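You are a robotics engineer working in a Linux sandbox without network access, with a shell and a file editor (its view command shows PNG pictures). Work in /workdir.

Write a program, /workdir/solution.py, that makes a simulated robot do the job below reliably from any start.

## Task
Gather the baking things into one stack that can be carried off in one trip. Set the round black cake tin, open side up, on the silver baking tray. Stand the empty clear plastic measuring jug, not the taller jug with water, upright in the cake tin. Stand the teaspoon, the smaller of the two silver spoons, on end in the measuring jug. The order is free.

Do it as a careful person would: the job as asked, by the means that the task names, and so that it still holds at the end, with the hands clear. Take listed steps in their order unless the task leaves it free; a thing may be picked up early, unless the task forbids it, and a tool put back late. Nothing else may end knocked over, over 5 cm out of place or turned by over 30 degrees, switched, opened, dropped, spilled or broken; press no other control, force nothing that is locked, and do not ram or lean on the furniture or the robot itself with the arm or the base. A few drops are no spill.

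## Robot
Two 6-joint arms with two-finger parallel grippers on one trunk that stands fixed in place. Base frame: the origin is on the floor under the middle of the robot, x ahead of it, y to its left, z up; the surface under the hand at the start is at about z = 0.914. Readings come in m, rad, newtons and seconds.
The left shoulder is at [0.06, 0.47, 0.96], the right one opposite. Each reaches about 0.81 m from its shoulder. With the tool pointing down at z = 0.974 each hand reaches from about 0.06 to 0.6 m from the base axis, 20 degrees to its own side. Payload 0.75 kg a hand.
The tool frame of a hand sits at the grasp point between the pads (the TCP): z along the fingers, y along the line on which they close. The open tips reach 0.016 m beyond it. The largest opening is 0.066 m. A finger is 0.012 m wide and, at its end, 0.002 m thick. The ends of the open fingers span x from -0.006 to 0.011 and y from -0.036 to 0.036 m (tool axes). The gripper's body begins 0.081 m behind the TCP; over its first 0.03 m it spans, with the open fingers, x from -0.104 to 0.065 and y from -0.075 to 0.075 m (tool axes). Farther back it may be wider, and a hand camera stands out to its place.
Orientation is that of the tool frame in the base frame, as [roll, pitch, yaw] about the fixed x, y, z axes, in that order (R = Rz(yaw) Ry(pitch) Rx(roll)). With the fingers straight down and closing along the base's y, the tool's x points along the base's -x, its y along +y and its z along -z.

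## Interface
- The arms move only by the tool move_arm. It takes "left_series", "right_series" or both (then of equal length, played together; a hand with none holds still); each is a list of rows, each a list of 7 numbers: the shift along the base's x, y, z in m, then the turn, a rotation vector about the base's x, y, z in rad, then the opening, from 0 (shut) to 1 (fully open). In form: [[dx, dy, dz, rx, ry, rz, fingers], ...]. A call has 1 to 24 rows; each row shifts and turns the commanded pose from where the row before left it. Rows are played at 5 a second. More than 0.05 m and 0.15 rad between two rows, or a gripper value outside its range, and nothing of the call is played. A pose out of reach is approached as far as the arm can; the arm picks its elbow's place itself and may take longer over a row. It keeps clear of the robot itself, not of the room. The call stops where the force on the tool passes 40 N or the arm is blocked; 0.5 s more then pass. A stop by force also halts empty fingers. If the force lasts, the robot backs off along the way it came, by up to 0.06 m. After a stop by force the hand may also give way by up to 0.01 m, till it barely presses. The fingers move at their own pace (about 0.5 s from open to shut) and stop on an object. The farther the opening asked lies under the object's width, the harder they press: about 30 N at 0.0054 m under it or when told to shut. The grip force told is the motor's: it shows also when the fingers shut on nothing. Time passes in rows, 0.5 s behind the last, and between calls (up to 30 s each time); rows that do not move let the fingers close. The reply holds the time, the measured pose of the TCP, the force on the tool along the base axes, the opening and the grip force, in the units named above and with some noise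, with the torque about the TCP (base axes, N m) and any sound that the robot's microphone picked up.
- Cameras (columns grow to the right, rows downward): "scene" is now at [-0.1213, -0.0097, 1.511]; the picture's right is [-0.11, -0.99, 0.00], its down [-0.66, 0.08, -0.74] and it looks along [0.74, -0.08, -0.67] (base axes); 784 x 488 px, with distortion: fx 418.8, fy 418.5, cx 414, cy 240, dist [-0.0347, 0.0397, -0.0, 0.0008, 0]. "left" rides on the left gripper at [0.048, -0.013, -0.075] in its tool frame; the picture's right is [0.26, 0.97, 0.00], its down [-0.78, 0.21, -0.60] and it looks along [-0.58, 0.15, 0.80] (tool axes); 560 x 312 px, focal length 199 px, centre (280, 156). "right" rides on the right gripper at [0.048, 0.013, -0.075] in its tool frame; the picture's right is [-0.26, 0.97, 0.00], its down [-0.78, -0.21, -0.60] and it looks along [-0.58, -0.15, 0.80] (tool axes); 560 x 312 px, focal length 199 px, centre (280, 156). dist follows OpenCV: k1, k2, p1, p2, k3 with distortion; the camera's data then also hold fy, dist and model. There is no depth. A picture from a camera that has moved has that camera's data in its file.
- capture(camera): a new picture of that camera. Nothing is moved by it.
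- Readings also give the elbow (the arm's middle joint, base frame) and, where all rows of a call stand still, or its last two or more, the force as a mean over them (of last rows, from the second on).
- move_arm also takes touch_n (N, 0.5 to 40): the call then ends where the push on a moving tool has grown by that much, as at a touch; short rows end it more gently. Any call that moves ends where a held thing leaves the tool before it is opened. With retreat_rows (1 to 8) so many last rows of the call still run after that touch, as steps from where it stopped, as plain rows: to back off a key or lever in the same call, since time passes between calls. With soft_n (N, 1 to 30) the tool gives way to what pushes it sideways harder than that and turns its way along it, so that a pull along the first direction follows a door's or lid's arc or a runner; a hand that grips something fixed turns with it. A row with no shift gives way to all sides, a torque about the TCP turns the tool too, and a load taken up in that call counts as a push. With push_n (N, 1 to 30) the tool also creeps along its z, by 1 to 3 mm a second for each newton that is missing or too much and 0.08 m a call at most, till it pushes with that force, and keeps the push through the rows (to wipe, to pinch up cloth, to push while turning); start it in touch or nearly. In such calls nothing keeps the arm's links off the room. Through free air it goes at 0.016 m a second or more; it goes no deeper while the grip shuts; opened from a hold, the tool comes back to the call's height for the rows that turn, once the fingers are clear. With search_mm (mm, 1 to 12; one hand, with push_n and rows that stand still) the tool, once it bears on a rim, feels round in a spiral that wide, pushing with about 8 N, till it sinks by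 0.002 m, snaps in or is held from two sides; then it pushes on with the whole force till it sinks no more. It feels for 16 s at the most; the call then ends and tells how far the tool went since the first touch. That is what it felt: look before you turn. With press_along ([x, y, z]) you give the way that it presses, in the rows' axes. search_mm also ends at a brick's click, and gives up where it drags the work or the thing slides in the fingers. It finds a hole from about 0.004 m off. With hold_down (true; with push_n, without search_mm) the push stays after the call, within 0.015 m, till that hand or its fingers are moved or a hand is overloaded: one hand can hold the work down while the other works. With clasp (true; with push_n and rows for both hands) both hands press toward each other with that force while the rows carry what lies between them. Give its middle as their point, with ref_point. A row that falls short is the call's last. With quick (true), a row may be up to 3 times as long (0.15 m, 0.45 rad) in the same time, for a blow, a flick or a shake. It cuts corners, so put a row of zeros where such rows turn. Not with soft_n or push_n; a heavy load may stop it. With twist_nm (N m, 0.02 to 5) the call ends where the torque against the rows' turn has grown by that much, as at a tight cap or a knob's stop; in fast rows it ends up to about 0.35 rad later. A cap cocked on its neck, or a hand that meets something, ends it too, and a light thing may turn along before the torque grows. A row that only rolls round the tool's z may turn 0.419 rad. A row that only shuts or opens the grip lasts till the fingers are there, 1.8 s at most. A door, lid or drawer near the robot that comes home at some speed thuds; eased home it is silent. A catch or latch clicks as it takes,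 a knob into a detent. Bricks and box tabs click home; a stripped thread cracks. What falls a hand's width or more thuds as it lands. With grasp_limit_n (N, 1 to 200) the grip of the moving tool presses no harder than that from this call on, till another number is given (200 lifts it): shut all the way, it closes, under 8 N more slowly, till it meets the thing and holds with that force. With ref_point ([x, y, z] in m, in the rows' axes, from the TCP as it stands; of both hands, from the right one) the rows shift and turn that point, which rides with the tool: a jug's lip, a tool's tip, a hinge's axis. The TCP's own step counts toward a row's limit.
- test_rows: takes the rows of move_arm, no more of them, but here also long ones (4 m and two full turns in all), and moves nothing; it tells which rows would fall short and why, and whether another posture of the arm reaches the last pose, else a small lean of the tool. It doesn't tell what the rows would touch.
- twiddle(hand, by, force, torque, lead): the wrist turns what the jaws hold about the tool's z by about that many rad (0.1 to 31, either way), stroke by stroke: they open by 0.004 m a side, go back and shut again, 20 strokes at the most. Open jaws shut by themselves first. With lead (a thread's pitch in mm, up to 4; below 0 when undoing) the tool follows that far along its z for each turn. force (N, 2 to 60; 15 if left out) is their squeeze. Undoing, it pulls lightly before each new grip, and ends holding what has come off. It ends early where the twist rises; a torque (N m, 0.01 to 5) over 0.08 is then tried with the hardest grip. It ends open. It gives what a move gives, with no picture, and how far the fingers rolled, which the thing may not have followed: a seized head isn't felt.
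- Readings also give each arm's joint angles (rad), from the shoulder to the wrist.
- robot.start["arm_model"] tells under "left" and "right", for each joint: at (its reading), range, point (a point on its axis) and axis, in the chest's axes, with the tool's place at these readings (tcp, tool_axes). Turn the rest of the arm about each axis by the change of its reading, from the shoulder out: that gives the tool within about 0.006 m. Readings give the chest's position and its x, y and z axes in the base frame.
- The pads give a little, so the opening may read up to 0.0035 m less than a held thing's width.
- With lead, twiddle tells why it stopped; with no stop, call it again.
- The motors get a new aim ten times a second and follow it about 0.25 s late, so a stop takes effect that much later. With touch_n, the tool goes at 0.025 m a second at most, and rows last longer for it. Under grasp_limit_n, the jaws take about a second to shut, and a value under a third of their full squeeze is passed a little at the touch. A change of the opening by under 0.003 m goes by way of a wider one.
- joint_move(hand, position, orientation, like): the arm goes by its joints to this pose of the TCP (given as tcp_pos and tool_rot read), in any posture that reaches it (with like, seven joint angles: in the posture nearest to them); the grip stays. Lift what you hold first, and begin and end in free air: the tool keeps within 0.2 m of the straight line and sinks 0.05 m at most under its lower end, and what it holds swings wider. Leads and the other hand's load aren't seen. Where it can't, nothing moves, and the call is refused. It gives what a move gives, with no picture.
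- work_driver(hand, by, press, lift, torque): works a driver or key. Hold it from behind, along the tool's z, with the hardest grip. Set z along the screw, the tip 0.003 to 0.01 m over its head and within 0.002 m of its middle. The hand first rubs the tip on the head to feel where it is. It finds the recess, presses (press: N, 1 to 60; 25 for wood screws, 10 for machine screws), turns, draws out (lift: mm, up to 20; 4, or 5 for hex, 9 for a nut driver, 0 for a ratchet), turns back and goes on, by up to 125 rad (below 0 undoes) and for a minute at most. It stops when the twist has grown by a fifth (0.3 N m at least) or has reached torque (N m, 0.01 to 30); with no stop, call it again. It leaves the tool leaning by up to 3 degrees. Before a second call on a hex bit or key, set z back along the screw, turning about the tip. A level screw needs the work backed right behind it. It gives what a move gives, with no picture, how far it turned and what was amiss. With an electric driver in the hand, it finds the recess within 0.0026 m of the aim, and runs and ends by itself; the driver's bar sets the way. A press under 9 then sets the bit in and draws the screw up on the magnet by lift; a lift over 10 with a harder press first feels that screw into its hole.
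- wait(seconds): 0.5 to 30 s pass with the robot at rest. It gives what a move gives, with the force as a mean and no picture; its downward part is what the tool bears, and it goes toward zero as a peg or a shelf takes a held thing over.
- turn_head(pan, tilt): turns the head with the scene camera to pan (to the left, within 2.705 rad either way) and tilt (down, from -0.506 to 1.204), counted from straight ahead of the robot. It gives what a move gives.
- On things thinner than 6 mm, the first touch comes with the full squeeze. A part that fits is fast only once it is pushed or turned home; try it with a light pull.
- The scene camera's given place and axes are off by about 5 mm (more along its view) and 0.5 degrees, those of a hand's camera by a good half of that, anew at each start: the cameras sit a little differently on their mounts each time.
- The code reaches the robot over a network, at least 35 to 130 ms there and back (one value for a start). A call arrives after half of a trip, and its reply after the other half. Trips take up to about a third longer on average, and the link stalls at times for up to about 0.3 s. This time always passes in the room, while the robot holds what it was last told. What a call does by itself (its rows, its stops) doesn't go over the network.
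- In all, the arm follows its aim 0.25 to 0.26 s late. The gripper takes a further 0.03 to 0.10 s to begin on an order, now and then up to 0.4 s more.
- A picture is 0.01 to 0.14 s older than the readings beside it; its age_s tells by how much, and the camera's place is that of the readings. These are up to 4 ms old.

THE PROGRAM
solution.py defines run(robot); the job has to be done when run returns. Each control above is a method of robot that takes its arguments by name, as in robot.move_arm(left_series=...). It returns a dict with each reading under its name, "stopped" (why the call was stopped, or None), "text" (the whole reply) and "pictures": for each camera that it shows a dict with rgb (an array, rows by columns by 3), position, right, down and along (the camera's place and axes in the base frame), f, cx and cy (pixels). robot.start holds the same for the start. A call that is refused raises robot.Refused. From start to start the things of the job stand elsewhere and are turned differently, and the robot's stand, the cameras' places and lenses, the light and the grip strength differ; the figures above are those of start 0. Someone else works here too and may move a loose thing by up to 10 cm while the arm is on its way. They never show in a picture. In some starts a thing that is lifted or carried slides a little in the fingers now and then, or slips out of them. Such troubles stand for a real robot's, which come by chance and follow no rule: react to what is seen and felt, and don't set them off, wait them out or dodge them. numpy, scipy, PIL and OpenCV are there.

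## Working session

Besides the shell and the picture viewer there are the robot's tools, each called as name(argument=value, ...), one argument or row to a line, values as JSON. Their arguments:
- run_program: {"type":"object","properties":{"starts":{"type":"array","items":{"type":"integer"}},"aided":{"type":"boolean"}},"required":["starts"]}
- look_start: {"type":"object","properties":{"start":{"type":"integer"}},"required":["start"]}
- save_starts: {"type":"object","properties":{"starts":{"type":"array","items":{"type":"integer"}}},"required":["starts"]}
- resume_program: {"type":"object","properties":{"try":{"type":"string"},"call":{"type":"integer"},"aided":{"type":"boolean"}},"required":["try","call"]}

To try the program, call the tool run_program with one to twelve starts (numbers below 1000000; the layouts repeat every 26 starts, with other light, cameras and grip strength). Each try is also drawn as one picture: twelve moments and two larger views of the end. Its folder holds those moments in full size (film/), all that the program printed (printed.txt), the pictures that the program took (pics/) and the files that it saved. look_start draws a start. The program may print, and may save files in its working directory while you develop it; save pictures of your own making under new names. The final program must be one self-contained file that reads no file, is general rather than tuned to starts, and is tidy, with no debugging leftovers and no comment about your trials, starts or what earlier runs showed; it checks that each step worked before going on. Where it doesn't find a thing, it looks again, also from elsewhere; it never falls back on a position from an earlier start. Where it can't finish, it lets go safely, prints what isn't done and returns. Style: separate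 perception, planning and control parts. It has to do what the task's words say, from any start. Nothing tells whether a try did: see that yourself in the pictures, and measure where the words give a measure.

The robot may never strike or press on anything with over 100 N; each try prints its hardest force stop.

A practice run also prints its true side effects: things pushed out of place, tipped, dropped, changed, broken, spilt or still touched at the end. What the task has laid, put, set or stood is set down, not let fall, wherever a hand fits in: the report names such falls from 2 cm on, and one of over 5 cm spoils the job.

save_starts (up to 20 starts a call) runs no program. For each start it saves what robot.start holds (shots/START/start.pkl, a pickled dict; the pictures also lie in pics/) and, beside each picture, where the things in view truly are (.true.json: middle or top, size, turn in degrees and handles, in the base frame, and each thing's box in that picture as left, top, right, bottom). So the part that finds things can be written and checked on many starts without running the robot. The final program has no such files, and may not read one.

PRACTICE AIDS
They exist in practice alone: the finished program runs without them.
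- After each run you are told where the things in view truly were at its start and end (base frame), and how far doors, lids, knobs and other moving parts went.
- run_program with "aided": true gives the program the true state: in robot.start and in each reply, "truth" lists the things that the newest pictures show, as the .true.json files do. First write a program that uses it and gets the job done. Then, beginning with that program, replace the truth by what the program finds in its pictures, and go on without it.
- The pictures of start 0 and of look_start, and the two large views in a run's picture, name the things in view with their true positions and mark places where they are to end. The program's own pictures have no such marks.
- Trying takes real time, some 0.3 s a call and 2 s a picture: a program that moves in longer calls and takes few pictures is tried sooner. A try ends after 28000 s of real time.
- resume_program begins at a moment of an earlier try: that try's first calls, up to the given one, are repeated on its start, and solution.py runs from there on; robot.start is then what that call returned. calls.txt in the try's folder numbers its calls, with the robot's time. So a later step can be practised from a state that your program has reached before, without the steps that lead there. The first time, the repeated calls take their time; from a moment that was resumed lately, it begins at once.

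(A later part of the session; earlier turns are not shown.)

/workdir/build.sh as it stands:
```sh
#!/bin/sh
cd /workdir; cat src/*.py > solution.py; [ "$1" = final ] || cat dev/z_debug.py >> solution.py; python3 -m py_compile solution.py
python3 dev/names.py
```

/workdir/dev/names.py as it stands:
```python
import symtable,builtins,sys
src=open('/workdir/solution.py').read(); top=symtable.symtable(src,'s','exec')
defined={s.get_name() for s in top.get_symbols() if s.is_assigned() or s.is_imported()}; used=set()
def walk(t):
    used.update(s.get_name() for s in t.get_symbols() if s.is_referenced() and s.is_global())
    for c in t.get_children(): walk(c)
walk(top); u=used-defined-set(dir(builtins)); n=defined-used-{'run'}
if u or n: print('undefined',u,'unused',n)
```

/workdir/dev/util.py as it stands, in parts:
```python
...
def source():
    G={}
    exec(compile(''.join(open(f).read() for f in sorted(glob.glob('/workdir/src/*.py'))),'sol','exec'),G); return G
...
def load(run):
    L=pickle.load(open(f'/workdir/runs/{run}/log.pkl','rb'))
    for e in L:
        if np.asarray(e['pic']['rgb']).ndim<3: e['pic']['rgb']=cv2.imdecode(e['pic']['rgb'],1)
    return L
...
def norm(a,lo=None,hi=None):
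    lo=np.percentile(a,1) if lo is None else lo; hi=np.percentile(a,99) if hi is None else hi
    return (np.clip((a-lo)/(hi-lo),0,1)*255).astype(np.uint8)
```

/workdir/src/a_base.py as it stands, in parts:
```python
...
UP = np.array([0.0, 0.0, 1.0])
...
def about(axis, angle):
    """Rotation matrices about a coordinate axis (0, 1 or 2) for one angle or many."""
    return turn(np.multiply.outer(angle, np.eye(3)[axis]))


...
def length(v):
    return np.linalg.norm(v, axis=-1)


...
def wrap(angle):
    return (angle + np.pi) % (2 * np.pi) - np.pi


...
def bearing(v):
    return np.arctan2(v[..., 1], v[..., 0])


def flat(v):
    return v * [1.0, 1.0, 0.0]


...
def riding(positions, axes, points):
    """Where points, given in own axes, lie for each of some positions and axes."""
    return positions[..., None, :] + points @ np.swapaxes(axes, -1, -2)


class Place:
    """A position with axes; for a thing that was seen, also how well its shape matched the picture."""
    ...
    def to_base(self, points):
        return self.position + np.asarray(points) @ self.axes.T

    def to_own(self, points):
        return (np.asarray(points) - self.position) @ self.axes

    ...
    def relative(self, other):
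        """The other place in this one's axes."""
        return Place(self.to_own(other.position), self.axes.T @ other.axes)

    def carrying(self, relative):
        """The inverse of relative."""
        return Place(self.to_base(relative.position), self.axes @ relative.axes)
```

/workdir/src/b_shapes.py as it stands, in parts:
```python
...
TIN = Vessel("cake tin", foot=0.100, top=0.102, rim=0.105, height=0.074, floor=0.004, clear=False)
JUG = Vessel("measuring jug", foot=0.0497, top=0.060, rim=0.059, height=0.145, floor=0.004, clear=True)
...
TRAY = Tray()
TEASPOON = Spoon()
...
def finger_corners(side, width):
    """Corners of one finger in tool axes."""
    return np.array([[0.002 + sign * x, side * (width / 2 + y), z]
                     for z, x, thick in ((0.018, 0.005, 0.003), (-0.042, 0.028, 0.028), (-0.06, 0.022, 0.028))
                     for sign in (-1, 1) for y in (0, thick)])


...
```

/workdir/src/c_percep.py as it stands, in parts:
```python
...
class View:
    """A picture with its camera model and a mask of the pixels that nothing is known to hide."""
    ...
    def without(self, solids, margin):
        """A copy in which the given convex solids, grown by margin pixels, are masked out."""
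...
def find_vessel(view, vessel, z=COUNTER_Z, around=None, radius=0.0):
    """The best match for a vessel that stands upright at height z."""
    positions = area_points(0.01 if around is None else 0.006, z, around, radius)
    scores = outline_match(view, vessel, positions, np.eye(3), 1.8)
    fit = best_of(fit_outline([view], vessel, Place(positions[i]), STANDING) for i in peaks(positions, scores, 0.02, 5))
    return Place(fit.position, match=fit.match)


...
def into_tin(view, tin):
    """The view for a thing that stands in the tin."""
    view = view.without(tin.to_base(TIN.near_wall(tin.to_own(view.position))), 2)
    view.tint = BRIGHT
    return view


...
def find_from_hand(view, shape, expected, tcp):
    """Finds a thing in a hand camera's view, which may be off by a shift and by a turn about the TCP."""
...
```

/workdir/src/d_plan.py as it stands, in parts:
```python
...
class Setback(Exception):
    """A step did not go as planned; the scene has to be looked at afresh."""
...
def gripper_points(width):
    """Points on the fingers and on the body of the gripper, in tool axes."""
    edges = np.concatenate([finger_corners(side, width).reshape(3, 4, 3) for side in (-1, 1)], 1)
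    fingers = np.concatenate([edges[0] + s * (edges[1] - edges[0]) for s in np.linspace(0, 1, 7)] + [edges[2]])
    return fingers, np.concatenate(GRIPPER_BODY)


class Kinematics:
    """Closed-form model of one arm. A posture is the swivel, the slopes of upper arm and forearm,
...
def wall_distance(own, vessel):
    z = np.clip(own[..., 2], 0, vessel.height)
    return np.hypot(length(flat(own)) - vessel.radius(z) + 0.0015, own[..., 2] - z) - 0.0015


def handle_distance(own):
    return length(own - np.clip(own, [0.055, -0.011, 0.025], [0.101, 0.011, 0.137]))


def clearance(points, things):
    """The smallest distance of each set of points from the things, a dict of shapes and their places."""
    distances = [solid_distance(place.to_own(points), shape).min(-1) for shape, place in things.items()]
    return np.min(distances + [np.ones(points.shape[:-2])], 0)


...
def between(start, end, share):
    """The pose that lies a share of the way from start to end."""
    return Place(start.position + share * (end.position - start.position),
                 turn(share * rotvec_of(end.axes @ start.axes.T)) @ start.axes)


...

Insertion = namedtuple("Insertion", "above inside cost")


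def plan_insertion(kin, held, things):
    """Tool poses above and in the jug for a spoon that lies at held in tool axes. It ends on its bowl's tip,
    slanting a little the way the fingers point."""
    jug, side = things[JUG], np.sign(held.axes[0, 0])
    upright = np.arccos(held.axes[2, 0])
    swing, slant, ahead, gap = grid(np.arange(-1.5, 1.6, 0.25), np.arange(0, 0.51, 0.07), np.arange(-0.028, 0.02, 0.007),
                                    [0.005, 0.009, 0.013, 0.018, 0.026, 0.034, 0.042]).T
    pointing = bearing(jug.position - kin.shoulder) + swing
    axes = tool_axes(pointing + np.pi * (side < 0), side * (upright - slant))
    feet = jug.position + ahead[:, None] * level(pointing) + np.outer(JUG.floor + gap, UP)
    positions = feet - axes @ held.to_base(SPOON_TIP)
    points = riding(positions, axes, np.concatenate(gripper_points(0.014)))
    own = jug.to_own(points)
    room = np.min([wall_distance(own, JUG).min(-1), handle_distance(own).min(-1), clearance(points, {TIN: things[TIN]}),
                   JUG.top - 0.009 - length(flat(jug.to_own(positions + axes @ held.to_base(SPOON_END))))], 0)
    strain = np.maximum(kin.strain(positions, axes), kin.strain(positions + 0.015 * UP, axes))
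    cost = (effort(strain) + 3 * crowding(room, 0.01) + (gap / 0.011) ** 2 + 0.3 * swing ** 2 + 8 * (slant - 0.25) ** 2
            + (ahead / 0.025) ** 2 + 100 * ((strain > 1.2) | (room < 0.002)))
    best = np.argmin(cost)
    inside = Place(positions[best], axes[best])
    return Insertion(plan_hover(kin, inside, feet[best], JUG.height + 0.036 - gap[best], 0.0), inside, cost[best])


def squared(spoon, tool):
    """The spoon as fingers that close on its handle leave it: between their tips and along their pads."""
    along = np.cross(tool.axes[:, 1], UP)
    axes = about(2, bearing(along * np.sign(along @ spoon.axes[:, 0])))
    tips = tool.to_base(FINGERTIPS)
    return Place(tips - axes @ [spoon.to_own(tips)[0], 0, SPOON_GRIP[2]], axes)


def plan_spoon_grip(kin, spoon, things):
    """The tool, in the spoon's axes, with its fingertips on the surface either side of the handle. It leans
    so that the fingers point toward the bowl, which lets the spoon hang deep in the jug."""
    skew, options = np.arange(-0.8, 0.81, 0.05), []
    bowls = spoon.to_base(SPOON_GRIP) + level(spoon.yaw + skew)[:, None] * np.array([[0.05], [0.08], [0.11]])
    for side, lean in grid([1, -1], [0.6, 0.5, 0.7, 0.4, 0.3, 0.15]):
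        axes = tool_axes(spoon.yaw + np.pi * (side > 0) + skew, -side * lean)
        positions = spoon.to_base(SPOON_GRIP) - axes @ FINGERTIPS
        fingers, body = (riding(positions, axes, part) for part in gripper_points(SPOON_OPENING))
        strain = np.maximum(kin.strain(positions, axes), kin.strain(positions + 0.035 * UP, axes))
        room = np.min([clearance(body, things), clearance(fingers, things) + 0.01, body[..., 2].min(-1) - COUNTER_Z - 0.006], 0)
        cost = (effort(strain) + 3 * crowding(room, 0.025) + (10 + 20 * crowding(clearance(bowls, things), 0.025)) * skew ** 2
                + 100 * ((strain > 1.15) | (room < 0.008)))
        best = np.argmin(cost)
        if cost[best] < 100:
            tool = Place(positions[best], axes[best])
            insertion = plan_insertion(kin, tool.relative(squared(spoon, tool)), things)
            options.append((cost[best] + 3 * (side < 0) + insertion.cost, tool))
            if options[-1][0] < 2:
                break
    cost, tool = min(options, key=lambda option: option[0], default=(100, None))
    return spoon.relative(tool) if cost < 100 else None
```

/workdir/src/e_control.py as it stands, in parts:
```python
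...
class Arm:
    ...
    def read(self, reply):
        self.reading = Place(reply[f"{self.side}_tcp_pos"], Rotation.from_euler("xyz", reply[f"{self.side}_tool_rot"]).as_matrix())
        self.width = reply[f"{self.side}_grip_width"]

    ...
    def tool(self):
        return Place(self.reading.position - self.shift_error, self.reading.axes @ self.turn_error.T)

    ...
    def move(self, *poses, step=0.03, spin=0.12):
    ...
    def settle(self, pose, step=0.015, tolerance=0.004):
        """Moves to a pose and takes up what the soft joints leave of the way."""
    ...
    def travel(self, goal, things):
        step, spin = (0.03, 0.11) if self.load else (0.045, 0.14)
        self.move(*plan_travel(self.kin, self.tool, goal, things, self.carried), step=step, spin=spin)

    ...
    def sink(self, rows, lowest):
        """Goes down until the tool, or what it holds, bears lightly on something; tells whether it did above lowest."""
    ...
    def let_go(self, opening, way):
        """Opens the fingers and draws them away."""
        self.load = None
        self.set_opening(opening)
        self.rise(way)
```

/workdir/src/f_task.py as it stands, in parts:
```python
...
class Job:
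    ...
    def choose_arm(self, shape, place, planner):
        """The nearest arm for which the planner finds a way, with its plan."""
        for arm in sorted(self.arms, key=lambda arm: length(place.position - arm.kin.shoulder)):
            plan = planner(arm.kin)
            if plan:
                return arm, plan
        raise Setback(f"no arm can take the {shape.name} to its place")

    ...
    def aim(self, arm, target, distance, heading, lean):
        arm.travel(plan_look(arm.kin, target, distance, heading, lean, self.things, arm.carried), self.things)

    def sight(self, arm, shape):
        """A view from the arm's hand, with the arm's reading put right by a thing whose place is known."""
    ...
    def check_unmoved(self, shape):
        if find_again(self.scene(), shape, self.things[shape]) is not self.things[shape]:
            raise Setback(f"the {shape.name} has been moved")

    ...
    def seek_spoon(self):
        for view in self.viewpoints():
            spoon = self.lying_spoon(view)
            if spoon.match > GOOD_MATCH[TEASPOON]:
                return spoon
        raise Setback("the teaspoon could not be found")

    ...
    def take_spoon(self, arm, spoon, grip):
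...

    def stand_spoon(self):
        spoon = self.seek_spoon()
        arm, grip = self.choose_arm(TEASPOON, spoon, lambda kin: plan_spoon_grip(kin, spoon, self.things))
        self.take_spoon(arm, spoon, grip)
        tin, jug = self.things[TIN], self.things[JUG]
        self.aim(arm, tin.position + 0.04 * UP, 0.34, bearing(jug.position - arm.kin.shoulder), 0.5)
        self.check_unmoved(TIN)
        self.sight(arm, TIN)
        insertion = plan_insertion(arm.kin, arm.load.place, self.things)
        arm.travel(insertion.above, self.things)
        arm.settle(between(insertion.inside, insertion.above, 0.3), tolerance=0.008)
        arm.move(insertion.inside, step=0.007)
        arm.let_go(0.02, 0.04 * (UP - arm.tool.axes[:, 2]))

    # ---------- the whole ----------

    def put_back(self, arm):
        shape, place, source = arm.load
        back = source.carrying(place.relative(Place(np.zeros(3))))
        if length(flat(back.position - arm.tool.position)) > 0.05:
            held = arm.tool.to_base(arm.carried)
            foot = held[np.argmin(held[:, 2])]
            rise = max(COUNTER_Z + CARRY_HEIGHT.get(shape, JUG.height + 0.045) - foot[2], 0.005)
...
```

```bash
cd /workdir && python3 - <<'E'
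from dev.ed import *
sub('d_plan.py','''    fingers = np.concatenate([edges[0] + s * (edges[1] - edges[0]) for s in np.linspace(0, 1, 7)] + [edges[2]])
''','''    fingers = np.concatenate([np.linspace(edges[0], edges[1], 11), np.linspace(edges[1], edges[2], 4)[1:]]).reshape(-1, 3)
''')
sub('d_plan.py','''    points = riding(positions, axes, np.concatenate(gripper_points(0.014)))
    own = jug.to_own(points)
    room = np.min([wall_distance(own, JUG).min(-1), handle_distance(own).min(-1), clearance(points, {TIN: things[TIN]}),
''','''    fingers, body = (riding(positions, axes, part) for part in gripper_points(0.014))
    own = jug.to_own(fingers)
    room = np.min([wall_distance(own, JUG).min(-1), handle_distance(own).min(-1), clearance(body, things),
''')
sub('d_plan.py','(room < 0.002)))','(room < 0.003)))')
sub('f_task.py','arm.let_go(0.02, 0.04 * (UP - arm.tool.axes[:, 2]))','arm.let_go(0.02, 0.06 * UP - 0.02 * arm.tool.axes[:, 2])')
E
./build.sh
cat > dev/t15.py <<'E'
"""spoon planner options for the perceived state of runs"""
from dev.util import *
import re,time
globals().update(source())
st=pickle.load(open('shots/0/start.pkl','rb')); KL,KR=Kinematics(st,'left'),Kinematics(st,'right')
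def P(s): 
    x,y,z,yaw=map(float,re.search(r'<(-?\d+),(-?\d+),(-?\d+) y(-?\d+)',s).groups()); return Place(np.array([x,y,z])/1e3,about(2,np.radians(yaw)))
def state(d):
    L=open(d+'/out.txt').read().split('\n'); i=[k for k,l in enumerate(L) if 'plan_spoon_grip' in l][-1]
    last=lambda n:P([l for l in L[:i] if n in l][-1])
    return last('find_teaspoon '),{TIN:last('find_vessel'),TRAY:last('find_tray'),JUG:last('find_jug')}
if __name__=='__main__':
  for d in sorted(sum((glob.glob(f'runs/{p}*') for p in sys.argv[1:]),[])):
    sp,th=state(d); o=[]
    for K in (KL,KR):
        t0=time.time(); g=plan_spoon_grip(K,sp,th); dt=time.time()-t0
        if not g: o.append('none'); continue
        g=sp.carrying(g); q=squared(sp,g); h=g.relative(q)
        hi,lo,c=plan_insertion(K,h,th); f=th[JUG].to_own(lo.carrying(h).to_base([.07,0,.008]))
        o.append(f"lean {(np.pi-g.tilt)*np.sign(h.axes[0,0]):.2f} skew {wrap(q.yaw-sp.yaw):.2f} gap {f[2]*1e3-4:.0f} r {length(flat(f))*1e3:.0f} c {c:.1f} {dt:.1f}s")
    print(d[5:],' | '.join(o))
E
OMP_NUM_THREADS=1 python3 -m dev.t15 017 018; OMP_NUM_THREADS=1 python3 -m dev.rep 017 018 | grep -o '^[0-9_a-z]* \|spoon fall[^|]*' | paste - -
```

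```text
undefined set() unused {'sys'}
017_start15 lean 0.50 skew 0.00 gap 9 r 7 c 1.3 0.5s | none
017_start17 lean 0.40 skew 0.45 gap 13 r 14 c 2.4 2.2s | none
018_start20 lean 0.60 skew 0.00 gap 5 r 0 c 0.8 0.2s | none
018_start23 lean 0.60 skew 0.00 gap 5 r 0 c 0.7 0.2s | none
018_start25 lean 0.60 skew 0.00 gap 5 r 0 c 0.7 0.2s | none
018_start26 lean 0.60 skew 0.00 gap 5 r 0 c 0.8 0.2s | none
018_start27 lean 0.60 skew 0.00 gap 5 r 0 c 0.7 0.2s | none
018_start29 lean 0.50 skew -0.05 gap 9 r 7 c 1.3 0.4s | none
018_start30 lean 0.60 skew 0.00 gap 5 r 0 c 0.7 0.2s | none
018_start47 lean 0.60 skew -0.65 gap 5 r 0 c 2.6 2.4s | none
018_start48 lean 0.50 skew 0.00 gap 13 r 0 c 3.6 2.5s | none
018_start50 lean 0.60 skew 0.00 gap 5 r 0 c 1.9 0.2s | none
017_start15 	spoon fall 11 t104>117 at 11,4 jug t0 moved 2
 	017_start17 
spoon fall 5 t82>73 at 20,4 jug t0 moved 4	 
018_start20 	spoon fall 3 t83>71 at 14,-6 jug t0 moved 3
 	018_start23 
spoon fall 3 t77>70 at 18,-1 jug t0 moved 0	 
018_start25 	spoon fall 11 t82>73 at 19,11 jug t0 moved 0
 	018_start26 
spoon fall 9 t83>72 at 17,1 jug t0 moved 3	 
018_start27 	spoon fall 25 t74>66 at 12,0 jug t0 moved 0
 	018_start29 
spoon fall 5 t82>75 at 22,-9 jug t0 moved 4	 
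018_start30 	spoon fall 33 t75>72 at 21,10 jug t0 moved 0
 	018_start47 
spoon fall 60 t91>44 at 18,-9 jug t0 moved 5	 
018_start48 	spoon fall 7 t77>70 at 20,3 jug t0 moved 0
 	018_start50 
spoon fall 5 t80>76 at 27,11 jug t0 moved 11	 
```

```bash
cd /workdir && for s in 27 30 50; do echo == $s; grep -n -A40 'plan_spoon_grip' runs/018_start$s/out.txt | tail -n 34 | grep -v 'PIC\|find_vessel\|find_tray' | cut -c1-190; done
```

```text
== 27
93-55 95.4 l travel/move 244,341,979 off -2,2,0 Fz 7.0 w 38.2  
94-56 96.8 l settle/move 246,339,960 off -3,1,-2 Fz 7.4 w 38.2  
96-  = find_teaspoon_handle  <296,368,914 y27 t0 m0.85>
97-58 98.7 l settle/move 248,343,944 off -1,2,-1 Fz 8.2 w 38.2  
98-59 101.3 l sink/press_down 248,343,935 off -1,2,-11 Fz 9.2 w 38.2  
99-60 102.6 l sink/press_down 248,344,930 off -1,2,-15 Fz 8.4 w 38.2  
100-61 104.0 l sink/press_down 249,343,928 off -1,2,-17 Fz 12.1 w 37.3  
101-62 105.3 l sink/press_down 249,343,928 off -1,2,-17 Fz 9.8 w 37.1  
103-  = find_teaspoon_handle  <303,371,914 y28 t0 m0.81>
104-64 108.3 l shut_on_surface/press_down 249,343,928 off 0,2,-17 Fz 8.9 w 16.2  
105-65 110.2 l shut_on_surface/press_down 250,343,928 off 0,1,-17 Fz 7.4 w 7.3  spoon[293,365,921 y28 t0 f914]
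106-66 111.8 l rise/move 247,344,964 off -3,3,-27 Fz -10.9 w 7.3  spoon[289,367,957 y28 t2 f948]
107-67 116.8 l travel/move 358,174,1176 off -3,3,-26 Fz -13.3 w 7.3  spoon[347,186,1130 y134 t63 f1064]
109-  = find_again cake tin <453,77,918 y0 t0 m0.91>
111-  = find_from_hand cake tin <447,80,924 y-0 t0 m0.65>
112-  = plan_insertion  <435,85,1238 y134 t131 m0.00> <451,68,1058 y134 t141 m0.00> 0.292
113-70 119.5 l travel/move 432,89,1242 off 0,4,-25 Fz -14.8 w 7.3  spoon[433,88,1193 y138 t83 f1123]
114-71 122.1 l settle/move 441,75,1119 off 1,3,-22 Fz 7.7 w 7.3  spoon[439,77,1070 y134 t78 f1001]
115-72 124.6 l stand_spoon/move 443,72,1062 off -1,4,-21 Fz 6.7 w 7.3  spoon[439,76,1014 y134 t74 f945]
116-73 126.4 l let_go/set_opening 443,72,1062 off -1,4,-21 Fz -2.6 w 20.5  spoon[447,69,989 y136 t66 f922]
117-74 128.4 l rise/move 429,86,1108 off 2,1,-46 Fz -9.1 w 20.5  
118-75 129.5 l rise/move 428,87,1134 off 4,-2,-46 Fz -9.0 w 20.5  
119-76 133.1 l travel/move 244,600,1236 off 6,4,-20 Fz 11.2 w 66.1  
124-  = find_jug  <436,84,922 y-28 t0 m0.70>
125-  = spoon_evidence  1.000
126-  = find_teaspoon  <603,675,914 y54 t0 m0.57>
== 30
97-55 92.8 l travel/move 328,355,976 off -1,1,7 Fz 5.9 w 37.6  
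98-56 94.0 l settle/move 328,357,962 off -2,1,8 Fz 7.8 w 37.6  
100-  = find_teaspoon_handle  <371,328,914 y-40 t0 m0.85>
101-58 95.9 l settle/move 329,363,943 off -2,0,7 Fz 8.4 w 37.6  
102-59 98.4 l sink/press_down 330,364,934 off -1,1,-2 Fz 11.8 w 37.5  
103-60 99.8 l sink/press_down 330,364,934 off -1,1,-2 Fz 15.8 w 37.3  
105-  = find_teaspoon_handle  <367,333,914 y-40 t0 m0.90>
106-62 102.8 l shut_on_surface/press_down 332,366,934 off 1,3,-2 Fz -0.4 w 16.8  
107-63 105.0 l shut_on_surface/press_down 332,364,934 off 1,2,-2 Fz 7.2 w 7.4  spoon[366,327,921 y-44 t3 f913]
108-64 106.5 l rise/move 326,365,964 off -5,3,-16 Fz -11.2 w 7.2  spoon[360,330,949 y-44 t2 f940]
109-65 112.2 l travel/move 351,222,1169 off -2,2,-11 Fz -11.7 w 7.2  spoon[330,221,1123 y-172 t56 f1062]
110-66 114.1 l travel/move 350,175,1188 off 0,3,-11 Fz -14.1 w 7.2  spoon[342,200,1140 y129 t54 f1079]
112-  = find_again cake tin <435,74,918 y0 t0 m0.91>
114-  = find_from_hand cake tin <442,50,933 y-0 t2 m0.65>
115-  = plan_insertion  <425,64,1224 y132 t131 m0.00> <433,55,1051 y132 t137 m0.00> 1.142
116-69 116.9 l travel/move 428,49,1232 off 0,1,-15 Fz -15.4 w 7.2  spoon[436,59,1175 y122 t78 f1105]
117-70 119.3 l settle/move 434,42,1106 off 2,-1,-24 Fz 7.2 w 7.2  spoon[439,54,1050 y126 t73 f981]
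118-71 120.3 l settle/move 434,42,1107 off 3,-3,-32 Fz 3.4 w 7.2  spoon[439,54,1051 y126 t74 f982]
119-72 121.3 l settle/move 431,44,1112 off 2,-4,-36 Fz -7.7 w 7.2  spoon[437,55,1055 y126 t74 f986]
120-73 123.5 l stand_spoon/move 433,45,1081 off 0,-1,-18 Fz 3.8 w 7.2  spoon[438,56,1024 y127 t75 f955]
121-74 124.4 l let_go/set_opening 434,46,1080 off 0,0,-19 Fz -2.1 w 20.2  spoon[440,48,991 y119 t72 f922]
122-75 126.2 l rise/move 418,62,1134 off 3,-5,-34 Fz -9.6 w 20.2  
123-76 130.1 l travel/move 243,602,1234 off 5,4,-9 Fz 11.7 w 65.9  
128-  = find_jug  <421,68,922 y24 t0 m0.72>
129-  = spoon_evidence  1.000
130-  = find_teaspoon  <626,703,914 y-86 t0 m0.59>
== 50
99-  = find_teaspoon  <336,291,914 y66 t0 m0.86>
100-58 99.2 l travel/move 311,241,973 off -5,3,-8 Fz 5.4 w 37.4  
101-59 100.4 l settle/move 314,238,962 off -5,0,-8 Fz 4.8 w 37.4  
103-  = find_teaspoon_handle  <336,289,914 y66 t0 m0.88>
104-61 102.4 l settle/move 314,239,944 off -3,-1,-8 Fz 6.1 w 37.4  
105-62 105.0 l sink/press_down 315,239,930 off -3,-1,-22 Fz 15.0 w 37.1  
106-63 106.3 l sink/press_down 315,239,930 off -3,-1,-22 Fz 6.1 w 37.1  
108-  = find_teaspoon_handle  <336,289,914 y65 t0 m0.94>
109-65 109.2 l shut_on_surface/press_down 315,239,930 off -3,-1,-22 Fz 7.3 w 16.2  spoon[323,299,921 y75 t5 f913]
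110-66 111.4 l shut_on_surface/press_down 315,239,930 off -3,-1,-22 Fz 9.0 w 7.9  spoon[325,299,921 y74 t0 f914]
111-67 113.0 l rise/move 313,240,960 off -4,1,-37 Fz -9.9 w 7.9  spoon[324,300,952 y74 t2 f944]
112-68 117.0 l travel/move 348,69,1175 off -4,1,-32 Fz -13.8 w 7.8  spoon[335,86,1125 y139 t65 f1058]
114-  = find_again cake tin <428,-54,918 y0 t0 m0.94>
116-  = find_from_hand cake tin <457,-47,921 y1 t3 m0.67>
117-  = plan_insertion  <400,-47,1229 y123 t116 m0.00> <421,-78,1055 y123 t133 m0.00> 1.483
118-71 119.9 l travel/move 421,-49,1227 off 1,0,-34 Fz -13.7 w 7.8  spoon[432,-54,1176 y-92 t98 f1105]
119-72 122.5 l settle/move 427,-68,1113 off -2,1,-29 Fz 8.1 w 7.8  spoon[434,-64,1060 y-173 t87 f989]
120-73 125.1 l stand_spoon/move 435,-78,1050 off -3,1,-34 Fz -8.8 w 7.8  jug[424,-45,994 y43 t0 f922] spoon[436,-70,998 y154 t80 f927] jb[413,-55,926]
121-74 126.2 l let_go/set_opening 435,-78,1050 off -3,1,-34 Fz 2.0 w 20.6  jug[428,-43,994 y44 t0 f922] spoon[443,-72,993 y145 t76 f923] jb[417,-53,926]
122-75 128.0 l rise/move 422,-62,1089 off 0,-7,-62 Fz -9.2 w 20.6  jug[432,-40,994 y51 t0 f922] spoon[451,-66,993 y155 t76 f923] jb[423,-52,926]
123-76 129.1 l rise/move 420,-55,1120 off 1,-9,-60 Fz -8.8 w 20.6  
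124-77 133.7 l travel/move 245,605,1241 off 4,2,-29 Fz 14.1 w 65.7  
129-  = find_jug  <423,-63,922 y52 t0 m0.46>
130-  = spoon_evidence  1.000
131-  = find_teaspoon  <649,574,914 y-86 t0 m0.62>
```

```bash
cd /workdir && cat dev/z_debug.py | head -90; cat > dev/t16.py <<'E'
from dev.util import *
import re
mm=lambda v:','.join(str(int(round(x*1000))) for x in np.atleast_1d(v))
for d in sorted(sum((glob.glob(f'runs/{p}*') for p in sys.argv[1:]),[])):
    E=pickle.load(open(d+'/ev.pkl','rb')); txt=open(d+'/out.txt').read()
    for i,e in enumerate(E):
        if 'stand_spoon/let_go/set_opening' in e['tag']:
            p=E[i-1]; k=[j for j in range(i) if 'sight/hand_view' in E[j]['tag']][-1]
            m=re.findall(r'plan_insertion .*> <(-?\d+),(-?\d+),(\d+)',txt)[-1]
            f=re.findall(r'stand_spoon/move .*spoon\[.* f(\d+)\]',txt)
            h=re.findall(r'find_from_hand cake tin (<.*>)',txt)[-1]
            print(d[5:],'plan z',m[2],'read',mm(p['pos'][2]),'err before',mm(E[k]['err'][0]),'after',mm(p['err'][0]),'foot',f[-1:] ,h)
E
OMP_NUM_THREADS=1 python3 -m dev.t16 013 014 015 016 017 018
```

```text
import pickle, sys, traceback
_out = open('out.txt', 'w'); _log = []; _truth = {}; _job = []; _ev = []
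def _note(*a): print(*a, file=_out, flush=True)
def _mm(v): return ','.join(str(int(round(x * 1000))) for x in v)
def _fmt(x):
    if isinstance(x, Place): return f"<{_mm(x.position)} y{np.degrees(x.yaw):.0f} t{np.degrees(x.tilt):.0f} m{x.match:.2f}>"
    if isinstance(x, (tuple, list)): return ' '.join(_fmt(y) for y in x)
    if isinstance(x, np.ndarray): return _mm(x) if x.size < 4 else f"best {np.degrees(HANDLE_YAWS[np.argmax(x)]):.0f} {x.max():.2f}"
    if isinstance(x, float): return f"{x:.3f}"
    return getattr(x, 'name', str(x))
_depth = [0]
def _trace(name):
    f = globals().get(name)
    if f is None: return
    def g(*a, **k):
        _depth[0] += 1
        try: r = f(*a, **k)
        finally: _depth[0] -= 1
        if not _depth[0]: _note('  =', name, ' '.join(x.name for x in a if hasattr(x, 'name')), _fmt(r))
        return r
    globals()[name] = g
for _n in [n for n in list(globals()) if n.startswith(('find_', 'sight_', 'fit_', 'track_'))] + 'spoon_evidence with_handle plan_transfer plan_spoon_grip plan_insertion plan_spoon_shift plan_righting'.split(): _trace(_n)
class _Robot:
    def __init__(self, r): self.r = r; self.start = r.start; self.Refused = r.Refused; self.n = 0; self.see(r.start); self.cmd = {s: np.array(r.start[s + '_tcp_pos']) for s in ('left', 'right')}
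    def see(self, rep):
        ch = []
        for t in rep.get('truth') or []:
            k = {'cake tin': 'tin', 'baking tray': 'tray', 'teaspoon': 'spoon', 'measuring jug': 'jug'}.get(t['name'])
            if not k: continue
            if 'top' in t: k = 'jb'
            v = (np.array(t.get('centre', t.get('top'))), t['yaw'], t.get('tilt', 0), t.get('foot_top_z', [0])[0])
            o = _truth.get(k)
            if o is None or np.abs(o[0] - v[0]).max() > 0.0005 or o[1:] != v[1:]:
                ch.append(f"{k}[{_mm(v[0])}]" if k == 'jb' else f"{k}[{_mm(v[0])} y{v[1]:.0f} t{v[2]} f{v[3]*1000:.0f}]")
            _truth[k] = v
        return ' '.join(ch)
    def __getattr__(self, name):
        def call(**k):
            rep = getattr(self.r, name)(**k); self.n += 1
            st = [f.name for f in traceback.extract_stack()[:-1] if f.name not in ('play', 'g')][-3:]
            ch = self.see(rep)
            if name == 'capture':
                pic = dict(rep['pictures'][k['camera']]); pic['rgb'] = cv2.imencode('.png', np.asarray(pic['rgb']))[1]
                j = _job[0]
                _log.append(dict(n=self.n, cam=k['camera'], tag='/'.join(st), pic=pic, truth=dict(_truth),
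                                 things={s.name: (p.position.copy(), p.axes.copy()) for s, p in j.things.items()},
                                 arms={a.side: (a.reading.position, a.reading.axes, a.shift_error, a.turn_error, a.width) for a in j.arms}))
                _note(self.n, 'PIC', len(_log) - 1, k['camera'], '/'.join(st), ch)
            elif name == 'move_arm':
                s = 'left' if 'left_series' in k else 'right'
                self.cmd[s] = self.cmd[s] + np.array(k[s + '_series'])[:, :3].sum(0)
                if rep['stopped']: self.cmd[s] = np.array(rep[s + '_tcp_pos'])
                _note(self.n, rep['clock'], s[0], '/'.join(st[-2:]), _mm(rep[s + '_tcp_pos']), 'off', _mm(rep[s + '_tcp_pos'] - self.cmd[s]), 'Fz', rep[s + '_contact_force'][2], 'w', round(rep[s + '_grip_width'] * 1000, 1),
                      (rep['stopped'] or '').replace('stopped in ', '').replace('the force on the tool changed by as much as was asked', 'TOUCH').split(';')[0],
                      *[f"{a}:{b}" for a, b in rep.items() if 'sound' in a or 'hear' in a], ch)
                _ev.append(dict(n=self.n, side=s, tag='/'.join(f.name for f in traceback.extract_stack()), pos=np.array(rep[s + '_tcp_pos']), rot=rep[s + '_tool_rot'], w=rep[s + '_grip_width'], F=rep[s + '_contact_force'], stop=rep['stopped'], truth=dict(_truth),
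                                err=[(a.shift_error, a.turn_error) for a in _job[0].arms if a.side == s][0]))
            return rep
        return call
_init = Job.__init__
def _i(self, robot): _init(self, robot); _job.append(self)
Job.__init__ = _i
_sb = Setback.__init__
def _s(self, *a): _sb(self, *a); _note('SETBACK', *a)
Setback.__init__ = _s
_run = run
def run(robot):
    r = _Robot(robot); _note('start', {k: (_mm(v[0]), v[1]) for k, v in _truth.items()})
    try: _run(r)
    except Exception: _note(traceback.format_exc()); print(traceback.format_exc()[-150:])
    pickle.dump(_log, open('log.pkl', 'wb')); pickle.dump(_ev, open('ev.pkl', 'wb'))Traceback (most recent call last):
  File "<frozen runpy>", line 203, in _run_module_as_main
  File "<frozen runpy>", line 88, in _run_code
  File "/workdir/dev/t16.py", line 5, in <module>
    E=pickle.load(open(d+'/ev.pkl','rb')); txt=open(d+'/out.txt').read()
                  ~~~~^^^^^^^^^^^^^^^^^^
FileNotFoundError: [Errno 2] No such file or directory: 'runs/013_start2/ev.pkl'
```

```bash
cd /workdir && cat dev/pv.py dev/util.py; grep -n 'PIC' runs/018_start30/out.txt | tail -4
```

```text
"""usage: run:idx[:x,y,z[:zoom]] ..."""
from dev.util import *
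G=source(); ims=[]; C={}
for a in sys.argv[1:]:
    f=a.split(':'); L=C.setdefault(f[0],None) or load(f[0]); C[f[0]]=L; e=L[int(f[1])]; im=e['pic']['rgb']
    if len(f)>2:
        v=G['View'](e['pic']); k=float(f[3]) if len(f)>3 else 1.5
        im=crop(im,v.project(np.array(eval(f[2]))),int(560/k),int(312/k))
    ims.append(lab(cv2.resize(im,(560,312),interpolation=cv2.INTER_CUBIC),f'{f[0]} {f[1]}'))
sheet(ims,min(3,len(ims)))
import cv2,numpy as np,pickle,glob,sys,json
def source():
    G={}
    exec(compile(''.join(open(f).read() for f in sorted(glob.glob('/workdir/src/*.py'))),'sol','exec'),G); return G
def sheet(ims,cols,path='dev/v.png',size=None):
    if size: ims=[cv2.resize(i,size,interpolation=cv2.INTER_AREA if size[0]<i.shape[1] else cv2.INTER_CUBIC) for i in ims]
    ims=[np.dstack([i]*3) if i.ndim==2 else i for i in ims]
    while len(ims)%cols: ims.append(np.zeros_like(ims[0]))
    g=np.vstack([np.hstack(ims[i:i+cols]) for i in range(0,len(ims),cols)])
    cv2.imwrite(path,g[:,:,::-1] if g.ndim==3 else g)
def lab(im,t):
    im=np.ascontiguousarray(im).copy(); cv2.putText(im,str(t),(4,16),0,0.55,(255,255,0),1,cv2.LINE_AA); return im
def up(im,k): return cv2.resize(im,None,fx=k,fy=k,interpolation=cv2.INTER_CUBIC)
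def dots(im,px,k,col=(0,255,0),r=1):
    for p in px:
        if np.abs(p).max()<3000: cv2.circle(im,tuple(int(v) for v in np.round((p+0.5)*k-0.5)),r,col,-1)
    return im
def draw(G,view,shape,place,im=None,col=(0,255,0),k=2):
    if im is None: im=up(view.rgb,k)
    _,px,n,seen,us=G['outline_samples'](view,shape,place.position[None],place.axes,60)[:5]
    dots(im,px[seen&~us],k,(255,0,0)); return dots(im,px[us],k,col)
def load(run):
    L=pickle.load(open(f'/workdir/runs/{run}/log.pkl','rb'))
    for e in L:
        if np.asarray(e['pic']['rgb']).ndim<3: e['pic']['rgb']=cv2.imdecode(e['pic']['rgb'],1)
    return L
def crop(im,c,w,h):
    x=int(np.clip(c[0]-w/2,0,im.shape[1]-w)); y=int(np.clip(c[1]-h/2,0,im.shape[0]-h)); return im[y:y+h,x:x+w]
def norm(a,lo=None,hi=None):
    lo=np.percentile(a,1) if lo is None else lo; hi=np.percentile(a,99) if hi is None else hi
    return (np.clip((a-lo)/(hi-lo),0,1)*255).astype(np.uint8)
104:61 PIC 21 left close_look/hand_view/look 
111:67 PIC 22 scene stand_spoon/check_unmoved/scene 
113:68 PIC 23 left sight/hand_view/look 
124:77 PIC 24 scene next_step/survey/scene 
```

```bash
cd /workdir && OMP_NUM_THREADS=1 python3 -m dev.t16 014 015 016 017 018; for s in 27 50; do grep 'PIC' runs/018_start$s/out.txt | tail -2 | head -1; done
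```

```text
69 PIC 21 left sight/hand_view/look spoon[348,186,1130 y134 t63 f1065]
70 PIC 23 left sight/hand_view/look spoon[335,85,1125 y139 t65 f1058]Traceback (most recent call last):
  File "<frozen runpy>", line 203, in _run_module_as_main
  File "<frozen runpy>", line 88, in _run_code
  File "/workdir/dev/t16.py", line 8, in <module>
    p=E[i-1]; k=[j for j in range(i) if 'sight/hand_view' in E[j]['tag']][-1]
                ~~~~~~~~~~~~~~~~~~~~~~~~~~~~~~~~~~~~~~~~~~~~~~~~~~~~~~~~~^^^^
IndexError: list index out of range
```

```bash
cd /workdir && sed -i "s#'sight/hand_view' in E#'stand_spoon/aim' in E#" dev/t16.py && OMP_NUM_THREADS=1 python3 -m dev.t16 014 015 016 017 018; grep -n 'linspace(edges\|room < 0.003\|0.06 \* UP - 0.02' src/*.py
```

```text
014_start12 plan z 1055 read 1084 err before 0,0,-7 after 7,-8,7 foot ['946'] <440,69,938 y-0 t2 m0.67>
014_start2 plan z 1059 read 1070 err before 0,0,-7 after 1,-2,12 foot ['934'] <451,44,944 y0 t3 m0.62>
014_start24 plan z 1055 read 1051 err before 0,0,-1 after 8,-6,-2 foot ['931'] <448,-46,918 y0 t2 m0.64>
014_start5 plan z 1052 read 1060 err before 0,0,-2 after -11,-2,-1 foot ['940'] <429,52,918 y-0 t2 m0.77>
014_start6 plan z 1055 read 1052 err before 0,0,-2 after -3,0,0 foot ['931'] <450,47,920 y-0 t0 m0.69>
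014_start7 plan z 1059 read 1053 err before 0,0,-3 after -1,-7,-1 foot ['923'] <450,14,922 y-0 t1 m0.75>
014_start8 plan z 1049 read 1051 err before 0,0,-3 after 4,5,4 foot ['928'] <487,28,927 y0 t1 m0.71>
014_start9 plan z 1052 read 1057 err before 0,0,-2 after -6,2,6 foot ['929'] <451,48,927 y-0 t1 m0.63>
015_start10 plan z 1054 read 1059 err before 0,0,-4 after 1,-4,-1 foot ['935'] <395,99,922 y-0 t2 m0.67>
015_start11 plan z 1057 read 1053 err before 0,0,-2 after -6,-3,1 foot ['923'] <451,48,922 y-0 t1 m0.67>
015_start13 plan z 1054 read 1052 err before 0,0,-4 after 13,-1,-4 foot ['924'] <442,-21,920 y1 t2 m0.79>
015_start14 plan z 1057 read 1045 err before 0,0,-2 after -3,2,-8 foot ['926'] <441,44,908 y-0 t2 m0.82>
015_start15 plan z 1055 read 1054 err before 0,0,1 after -8,0,-2 foot ['967'] <423,15,914 y-0 t2 m0.74>
015_start16 plan z 1056 read 1054 err before 0,0,1 after 6,-17,-1 foot ['933'] <449,39,919 y-0 t1 m0.75>
015_start18 plan z 1055 read 1054 err before 0,0,1 after -2,1,3 foot ['933'] <416,-10,922 y-0 t1 m0.62>
015_start19 plan z 1052 read 1054 err before 0,0,3 after 14,1,0 foot ['931'] <468,51,918 y1 t3 m0.70>
015_start20 plan z 1057 read 1063 err before 0,0,-6 after -3,3,-3 foot ['933'] <389,-33,922 y-0 t3 m0.72>
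015_start24 plan z 1058 read 1052 err before 0,0,-1 after 15,-8,-3 foot ['936'] <456,-49,918 y0 t2 m0.65>
015_start8 plan z 1051 read 1049 err before 0,0,-4 after 4,5,4 foot ['925'] <493,54,928 y0 t1 m0.66>
017_start15 plan z 1050 read 1048 err before 0,0,0 after -8,0,-2 foot ['931'] <426,16,914 y-0 t2 m0.77>
017_start17 plan z 1052 read 1056 err before 0,0,-2 after -1,-8,4 foot ['927'] <452,51,927 y-0 t1 m0.66>
018_start20 plan z 1061 read 1060 err before 0,0,-6 after -3,3,-3 foot ['924'] <390,-32,923 y-0 t2 m0.67>
018_start23 plan z 1062 read 1048 err before 0,0,1 after 8,-5,-8 foot ['924'] <439,0,908 y0 t0 m0.81>
018_start25 plan z 1063 read 1057 err before 0,0,-6 after 0,-4,-5 foot ['932'] <439,-5,919 y-0 t1 m0.75>
018_start26 plan z 1054 read 1058 err before 0,0,-1 after 0,-5,3 foot ['930'] <435,-6,925 y-0 t1 m0.68>
018_start27 plan z 1058 read 1062 err before 0,0,-2 after -6,3,3 foot ['945'] <447,80,924 y-0 t0 m0.65>
018_start29 plan z 1056 read 1061 err before 0,0,-5 after -7,-5,1 foot ['927'] <442,38,926 y-0 t3 m0.60>
018_start30 plan z 1051 read 1081 err before 0,0,4 after 2,-13,13 foot ['955'] <442,50,933 y-0 t2 m0.65>
018_start47 plan z 1051 read 1084 err before 0,0,-2 after -2,-9,-2 foot ['963'] <435,-47,919 y-0 t1 m0.71>
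018_start48 plan z 1056 read 1057 err before 0,0,0 after -3,-1,5 foot ['928'] <466,-69,925 y-0 t3 m0.69>
018_start50 plan z 1055 read 1050 err before 0,0,-1 after 15,0,0 foot ['927'] <457,-47,921 y1 t3 m0.67>
src/d_plan.py:17:    fingers = np.concatenate([np.linspace(edges[0], edges[1], 11), np.linspace(edges[1], edges[2], 4)[1:]]).reshape(-1, 3)
src/d_plan.py:300:            + (ahead / 0.025) ** 2 + 100 * ((strain > 1.2) | (room < 0.003)))
src/f_task.py:238:        arm.let_go(0.02, 0.06 * UP - 0.02 * arm.tool.axes[:, 2])
```

```bash
cd /workdir && OMP_NUM_THREADS=1 python3 -m dev.pv 018_start27:21 018_start30:23 018_start50:23
```

```text
(no output)
```

View /workdir/dev/v.png

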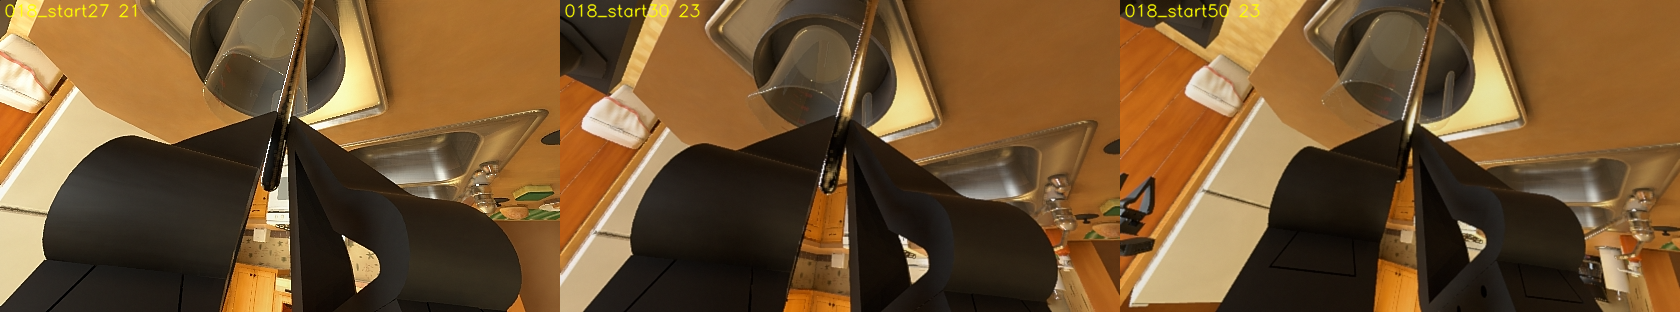

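```bash
cd /workdir && cat > dev/t17.py <<'E'
"""jug relative to tin: scene only, hand only, both"""
from dev.util import *
from multiprocessing import Pool
G=source(); globals().update(G)
mm=lambda v:','.join(str(int(round(x*1000))) for x in np.atleast_1d(v))
def one(d):
    L=load(d[5:]); ii=[i for i,e in enumerate(L) if 'stand_spoon/check_unmoved' in e['tag']]
    if not ii or ii[-1]+1>=len(L) or 'sight' not in L[ii[-1]+1]['tag']: return None
    e=L[ii[-1]+1]; T=e['truth']; P=lambda n:Place(*e['things'][n]); tin,jug=P('cake tin'),P('measuring jug')
    pos,ax,se,te,w=e['arms']['left']; rd=Place(pos,ax); tool=Place(pos-se,ax@te.T)
    v=View(e['pic']); c=tool.carrying(rd.relative(Place(v.position,v.axes))); v.position,v.axes=c.position,c.axes
    v=v.without([tool.to_base(finger_corners(s,w)) for s in(-1,1)],8)
    seen=find_from_hand(v,TIN,tin,tool.position); c=tin.carrying(seen.relative(Place(v.position,v.axes))); v.position,v.axes=c.position,c.axes
    h=find_vessel(into_tin(v,tin),JUG,jug.position[2],jug.position,0.02)
    tr=(T['jb'][0]-T['tin'][0])[:2]
    a,b=(jug.position-tin.position)[:2]-tr,(h.position-tin.position)[:2]-tr
    return d[5:],a,b,jug.match,h.match
if __name__=='__main__':
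    R=[r for r in Pool(2).map(one,sorted(sum((glob.glob(f'runs/{p}*') for p in sys.argv[1:]),[]))) if r]
    for n,a,b,m,k in R: print(n,mm(a),f'{m:.2f}','|',mm(b),f'{k:.2f}')
    A,B=np.array([r[1] for r in R]),np.array([r[2] for r in R])
    for X in (A,B,(A+B)/2): print(mm(X.mean(0)),np.sqrt((X**2).sum(1).mean()).round(4),np.linalg.norm(X,axis=1).max().round(4))
E
OMP_NUM_THREADS=1 python3 -m dev.t17 014 015 017 018
```

```text
017_start15 2,-1 0.00 | -1,0 0.72
017_start17 4,0 0.00 | 0,1 0.50
018_start20 3,-1 0.00 | 0,1 0.57
018_start23 3,-1 0.00 | -2,2 0.62
018_start25 4,0 0.00 | 0,2 0.68
018_start26 3,0 0.00 | 2,0 0.74
018_start27 2,-1 0.00 | -1,0 0.45
018_start29 2,-1 0.00 | 2,-1 0.67
018_start30 3,-1 0.00 | -1,-1 0.73
018_start47 1,-1 0.00 | -1,0 0.55
018_start48 4,-2 0.00 | 3,0 0.63
018_start50 4,-1 0.00 | -1,1 0.58
3,-1 0.0031 0.0043
0,1 0.0018 0.0029
1,0 0.0018 0.0035
```

```bash
cd /workdir && python3 - <<'E'
from dev.ed import *
between('f_task.py','''    def stand_spoon(self):''','''    # ---------- the whole''','''    def insert_spoon(self, arm):
        tin, jug = self.things[TIN], self.things[JUG]
        self.aim(arm, tin.position + 0.04 * UP, 0.34, bearing(jug.position - arm.kin.shoulder), 0.5)
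        self.check_unmoved(TIN)
        self.sight(arm, TIN)
        above, inside, cost = plan_insertion(arm.kin, arm.load.place, self.things)
        if cost >= IMPOSSIBLE:
            raise Setback("the teaspoon cannot be put into the jug with this grip")
        arm.travel(above, self.things)
        arm.settle(between(inside, above, 0.3), tolerance=0.012)
        arm.move(inside, step=0.007)
        if arm.tool.position[2] > inside.position[2] + 0.006:
            arm.sink(4, inside.position[2] + 0.004)
        arm.let_go(0.02, 0.06 * UP - 0.02 * arm.tool.axes[:, 2])

    def stand_spoon(self):
        spoon = self.seek_spoon()
        arm, grip = self.choose_arm(TEASPOON, spoon, lambda kin: plan_spoon_grip(kin, spoon, self.things))
        self.take_spoon(arm, spoon, grip)
        self.insert_spoon(arm)

''')
sub('d_plan.py','Insertion = namedtuple("Insertion", "above inside cost")\n','Insertion = namedtuple("Insertion", "above inside cost")\nIMPOSSIBLE = 100\n')
sub('d_plan.py','+ 100 * ((strain > 1.2)','+ IMPOSSIBLE * ((strain > 1.2)')
sub('d_plan.py','+ 100 * ((strain > 1.15)','+ IMPOSSIBLE * ((strain > 1.15)')
sub('d_plan.py','if cost[best] < 100:','if cost[best] < IMPOSSIBLE:')
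sub('d_plan.py','default=(100, None))','default=(IMPOSSIBLE, None))')
sub('d_plan.py','if cost < 100 else None','if cost < IMPOSSIBLE else None')
E
sed -i "s#stand_spoon/let_go#insert_spoon/let_go#; s#stand_spoon/aim#insert_spoon/aim#; s#stand_spoon/move#insert_spoon/move#" dev/rep.py dev/t16.py
./build.sh; OMP_NUM_THREADS=1 python3 -m dev.t8 | sed 's/.*| sp/sp/' | paste - - 
```

```text
undefined set() unused {'sys'}
sp 0.6 s 0.0 | ins 0.76/1.04 gap 5 r 0 s 0.1/0.5 room 7 c 0.8	sp 0.6 s 0.0 | ins 0.76/0.86 gap 5 r 0 s 0.0/0.5 room 7 c 0.7
sp 0.6 s 0.0 | ins 0.76/0.91 gap 5 r 0 s 0.0/0.4 room 7 c 0.7	sp 0.5 s 0.2 | ins 0.79/0.99 gap 9 r 7 s 0.0/0.4 room 7 c 1.3
sp 0.6 s 0.0 | ins 0.76/0.89 gap 5 r 0 s 0.0/0.4 room 7 c 0.7	sp 0.5 s 0.0 | ins 0.79/0.94 gap 9 r 7 s 0.0/0.4 room 7 c 1.3
sp 0.6 s 0.0 | ins 0.76/0.99 gap 5 r 0 s 0.0/0.5 room 7 c 0.7	sp 0.6 s 0.0 | ins 0.76/0.99 gap 5 r 0 s 0.0/0.4 room 7 c 0.7
sp 0.6 s 0.0 | ins 0.76/1.01 gap 5 r 0 s 0.1/0.6 room 7 c 0.7	sp 0.6 s 0.0 | ins 0.76/0.99 gap 5 r 0 s 0.0/0.5 room 7 c 0.7
sp 0.6 s 0.0 | ins 0.76/0.79 gap 5 r 0 s 0.0/0.4 room 7 c 0.7	sp 0.6 s 0.0 | ins 0.76/0.99 gap 5 r 0 s 0.0/0.4 room 7 c 0.7
sp -0.5 s 0.0 | ins 0.79/0.91 gap 5 r 7 s 0.0/0.4 room 9 c 0.6	sp 0.6 s 0.0 | ins 0.76/1.04 gap 5 r 0 s 0.2/0.5 room 7 c 0.8
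sp 0.6 s 0.0 | ins 0.76/1.01 gap 5 r 0 s 0.0/0.5 room 7 c 0.7	sp 0.6 s 0.0 | ins 0.76/0.99 gap 5 r 0 s 0.0/0.6 room 7 c 0.7
sp 0.6 s 0.0 | ins 0.76/0.94 gap 5 r 0 s 0.0/0.5 room 7 c 0.7	17 -
sp 0.6 s 0.2 | ins 0.76/0.99 gap 5 r 0 s 0.0/0.5 room 7 c 0.7	sp 0.6 s 0.0 | ins 0.76/0.99 gap 5 r 0 s 0.0/0.5 room 7 c 0.7
sp 0.6 s 0.0 | ins 0.76/1.01 gap 5 r 0 s 0.1/0.6 room 7 c 0.7	sp 0.6 s 0.0 | ins 0.76/1.11 gap 5 r 0 s 0.7/0.6 room 7 c 2.0
sp 0.5 s 0.0 | ins 0.86/1.19 gap 13 r 0 s 0.7/0.5 room 7 c 3.3	sp 0.6 s 0.0 | ins 0.76/1.04 gap 5 r 0 s 0.1/0.5 room 7 c 0.8
sp 0.6 s 0.0 | ins 0.76/1.09 gap 5 r 0 s 0.6/0.6 room 7 c 1.4	25 -
```

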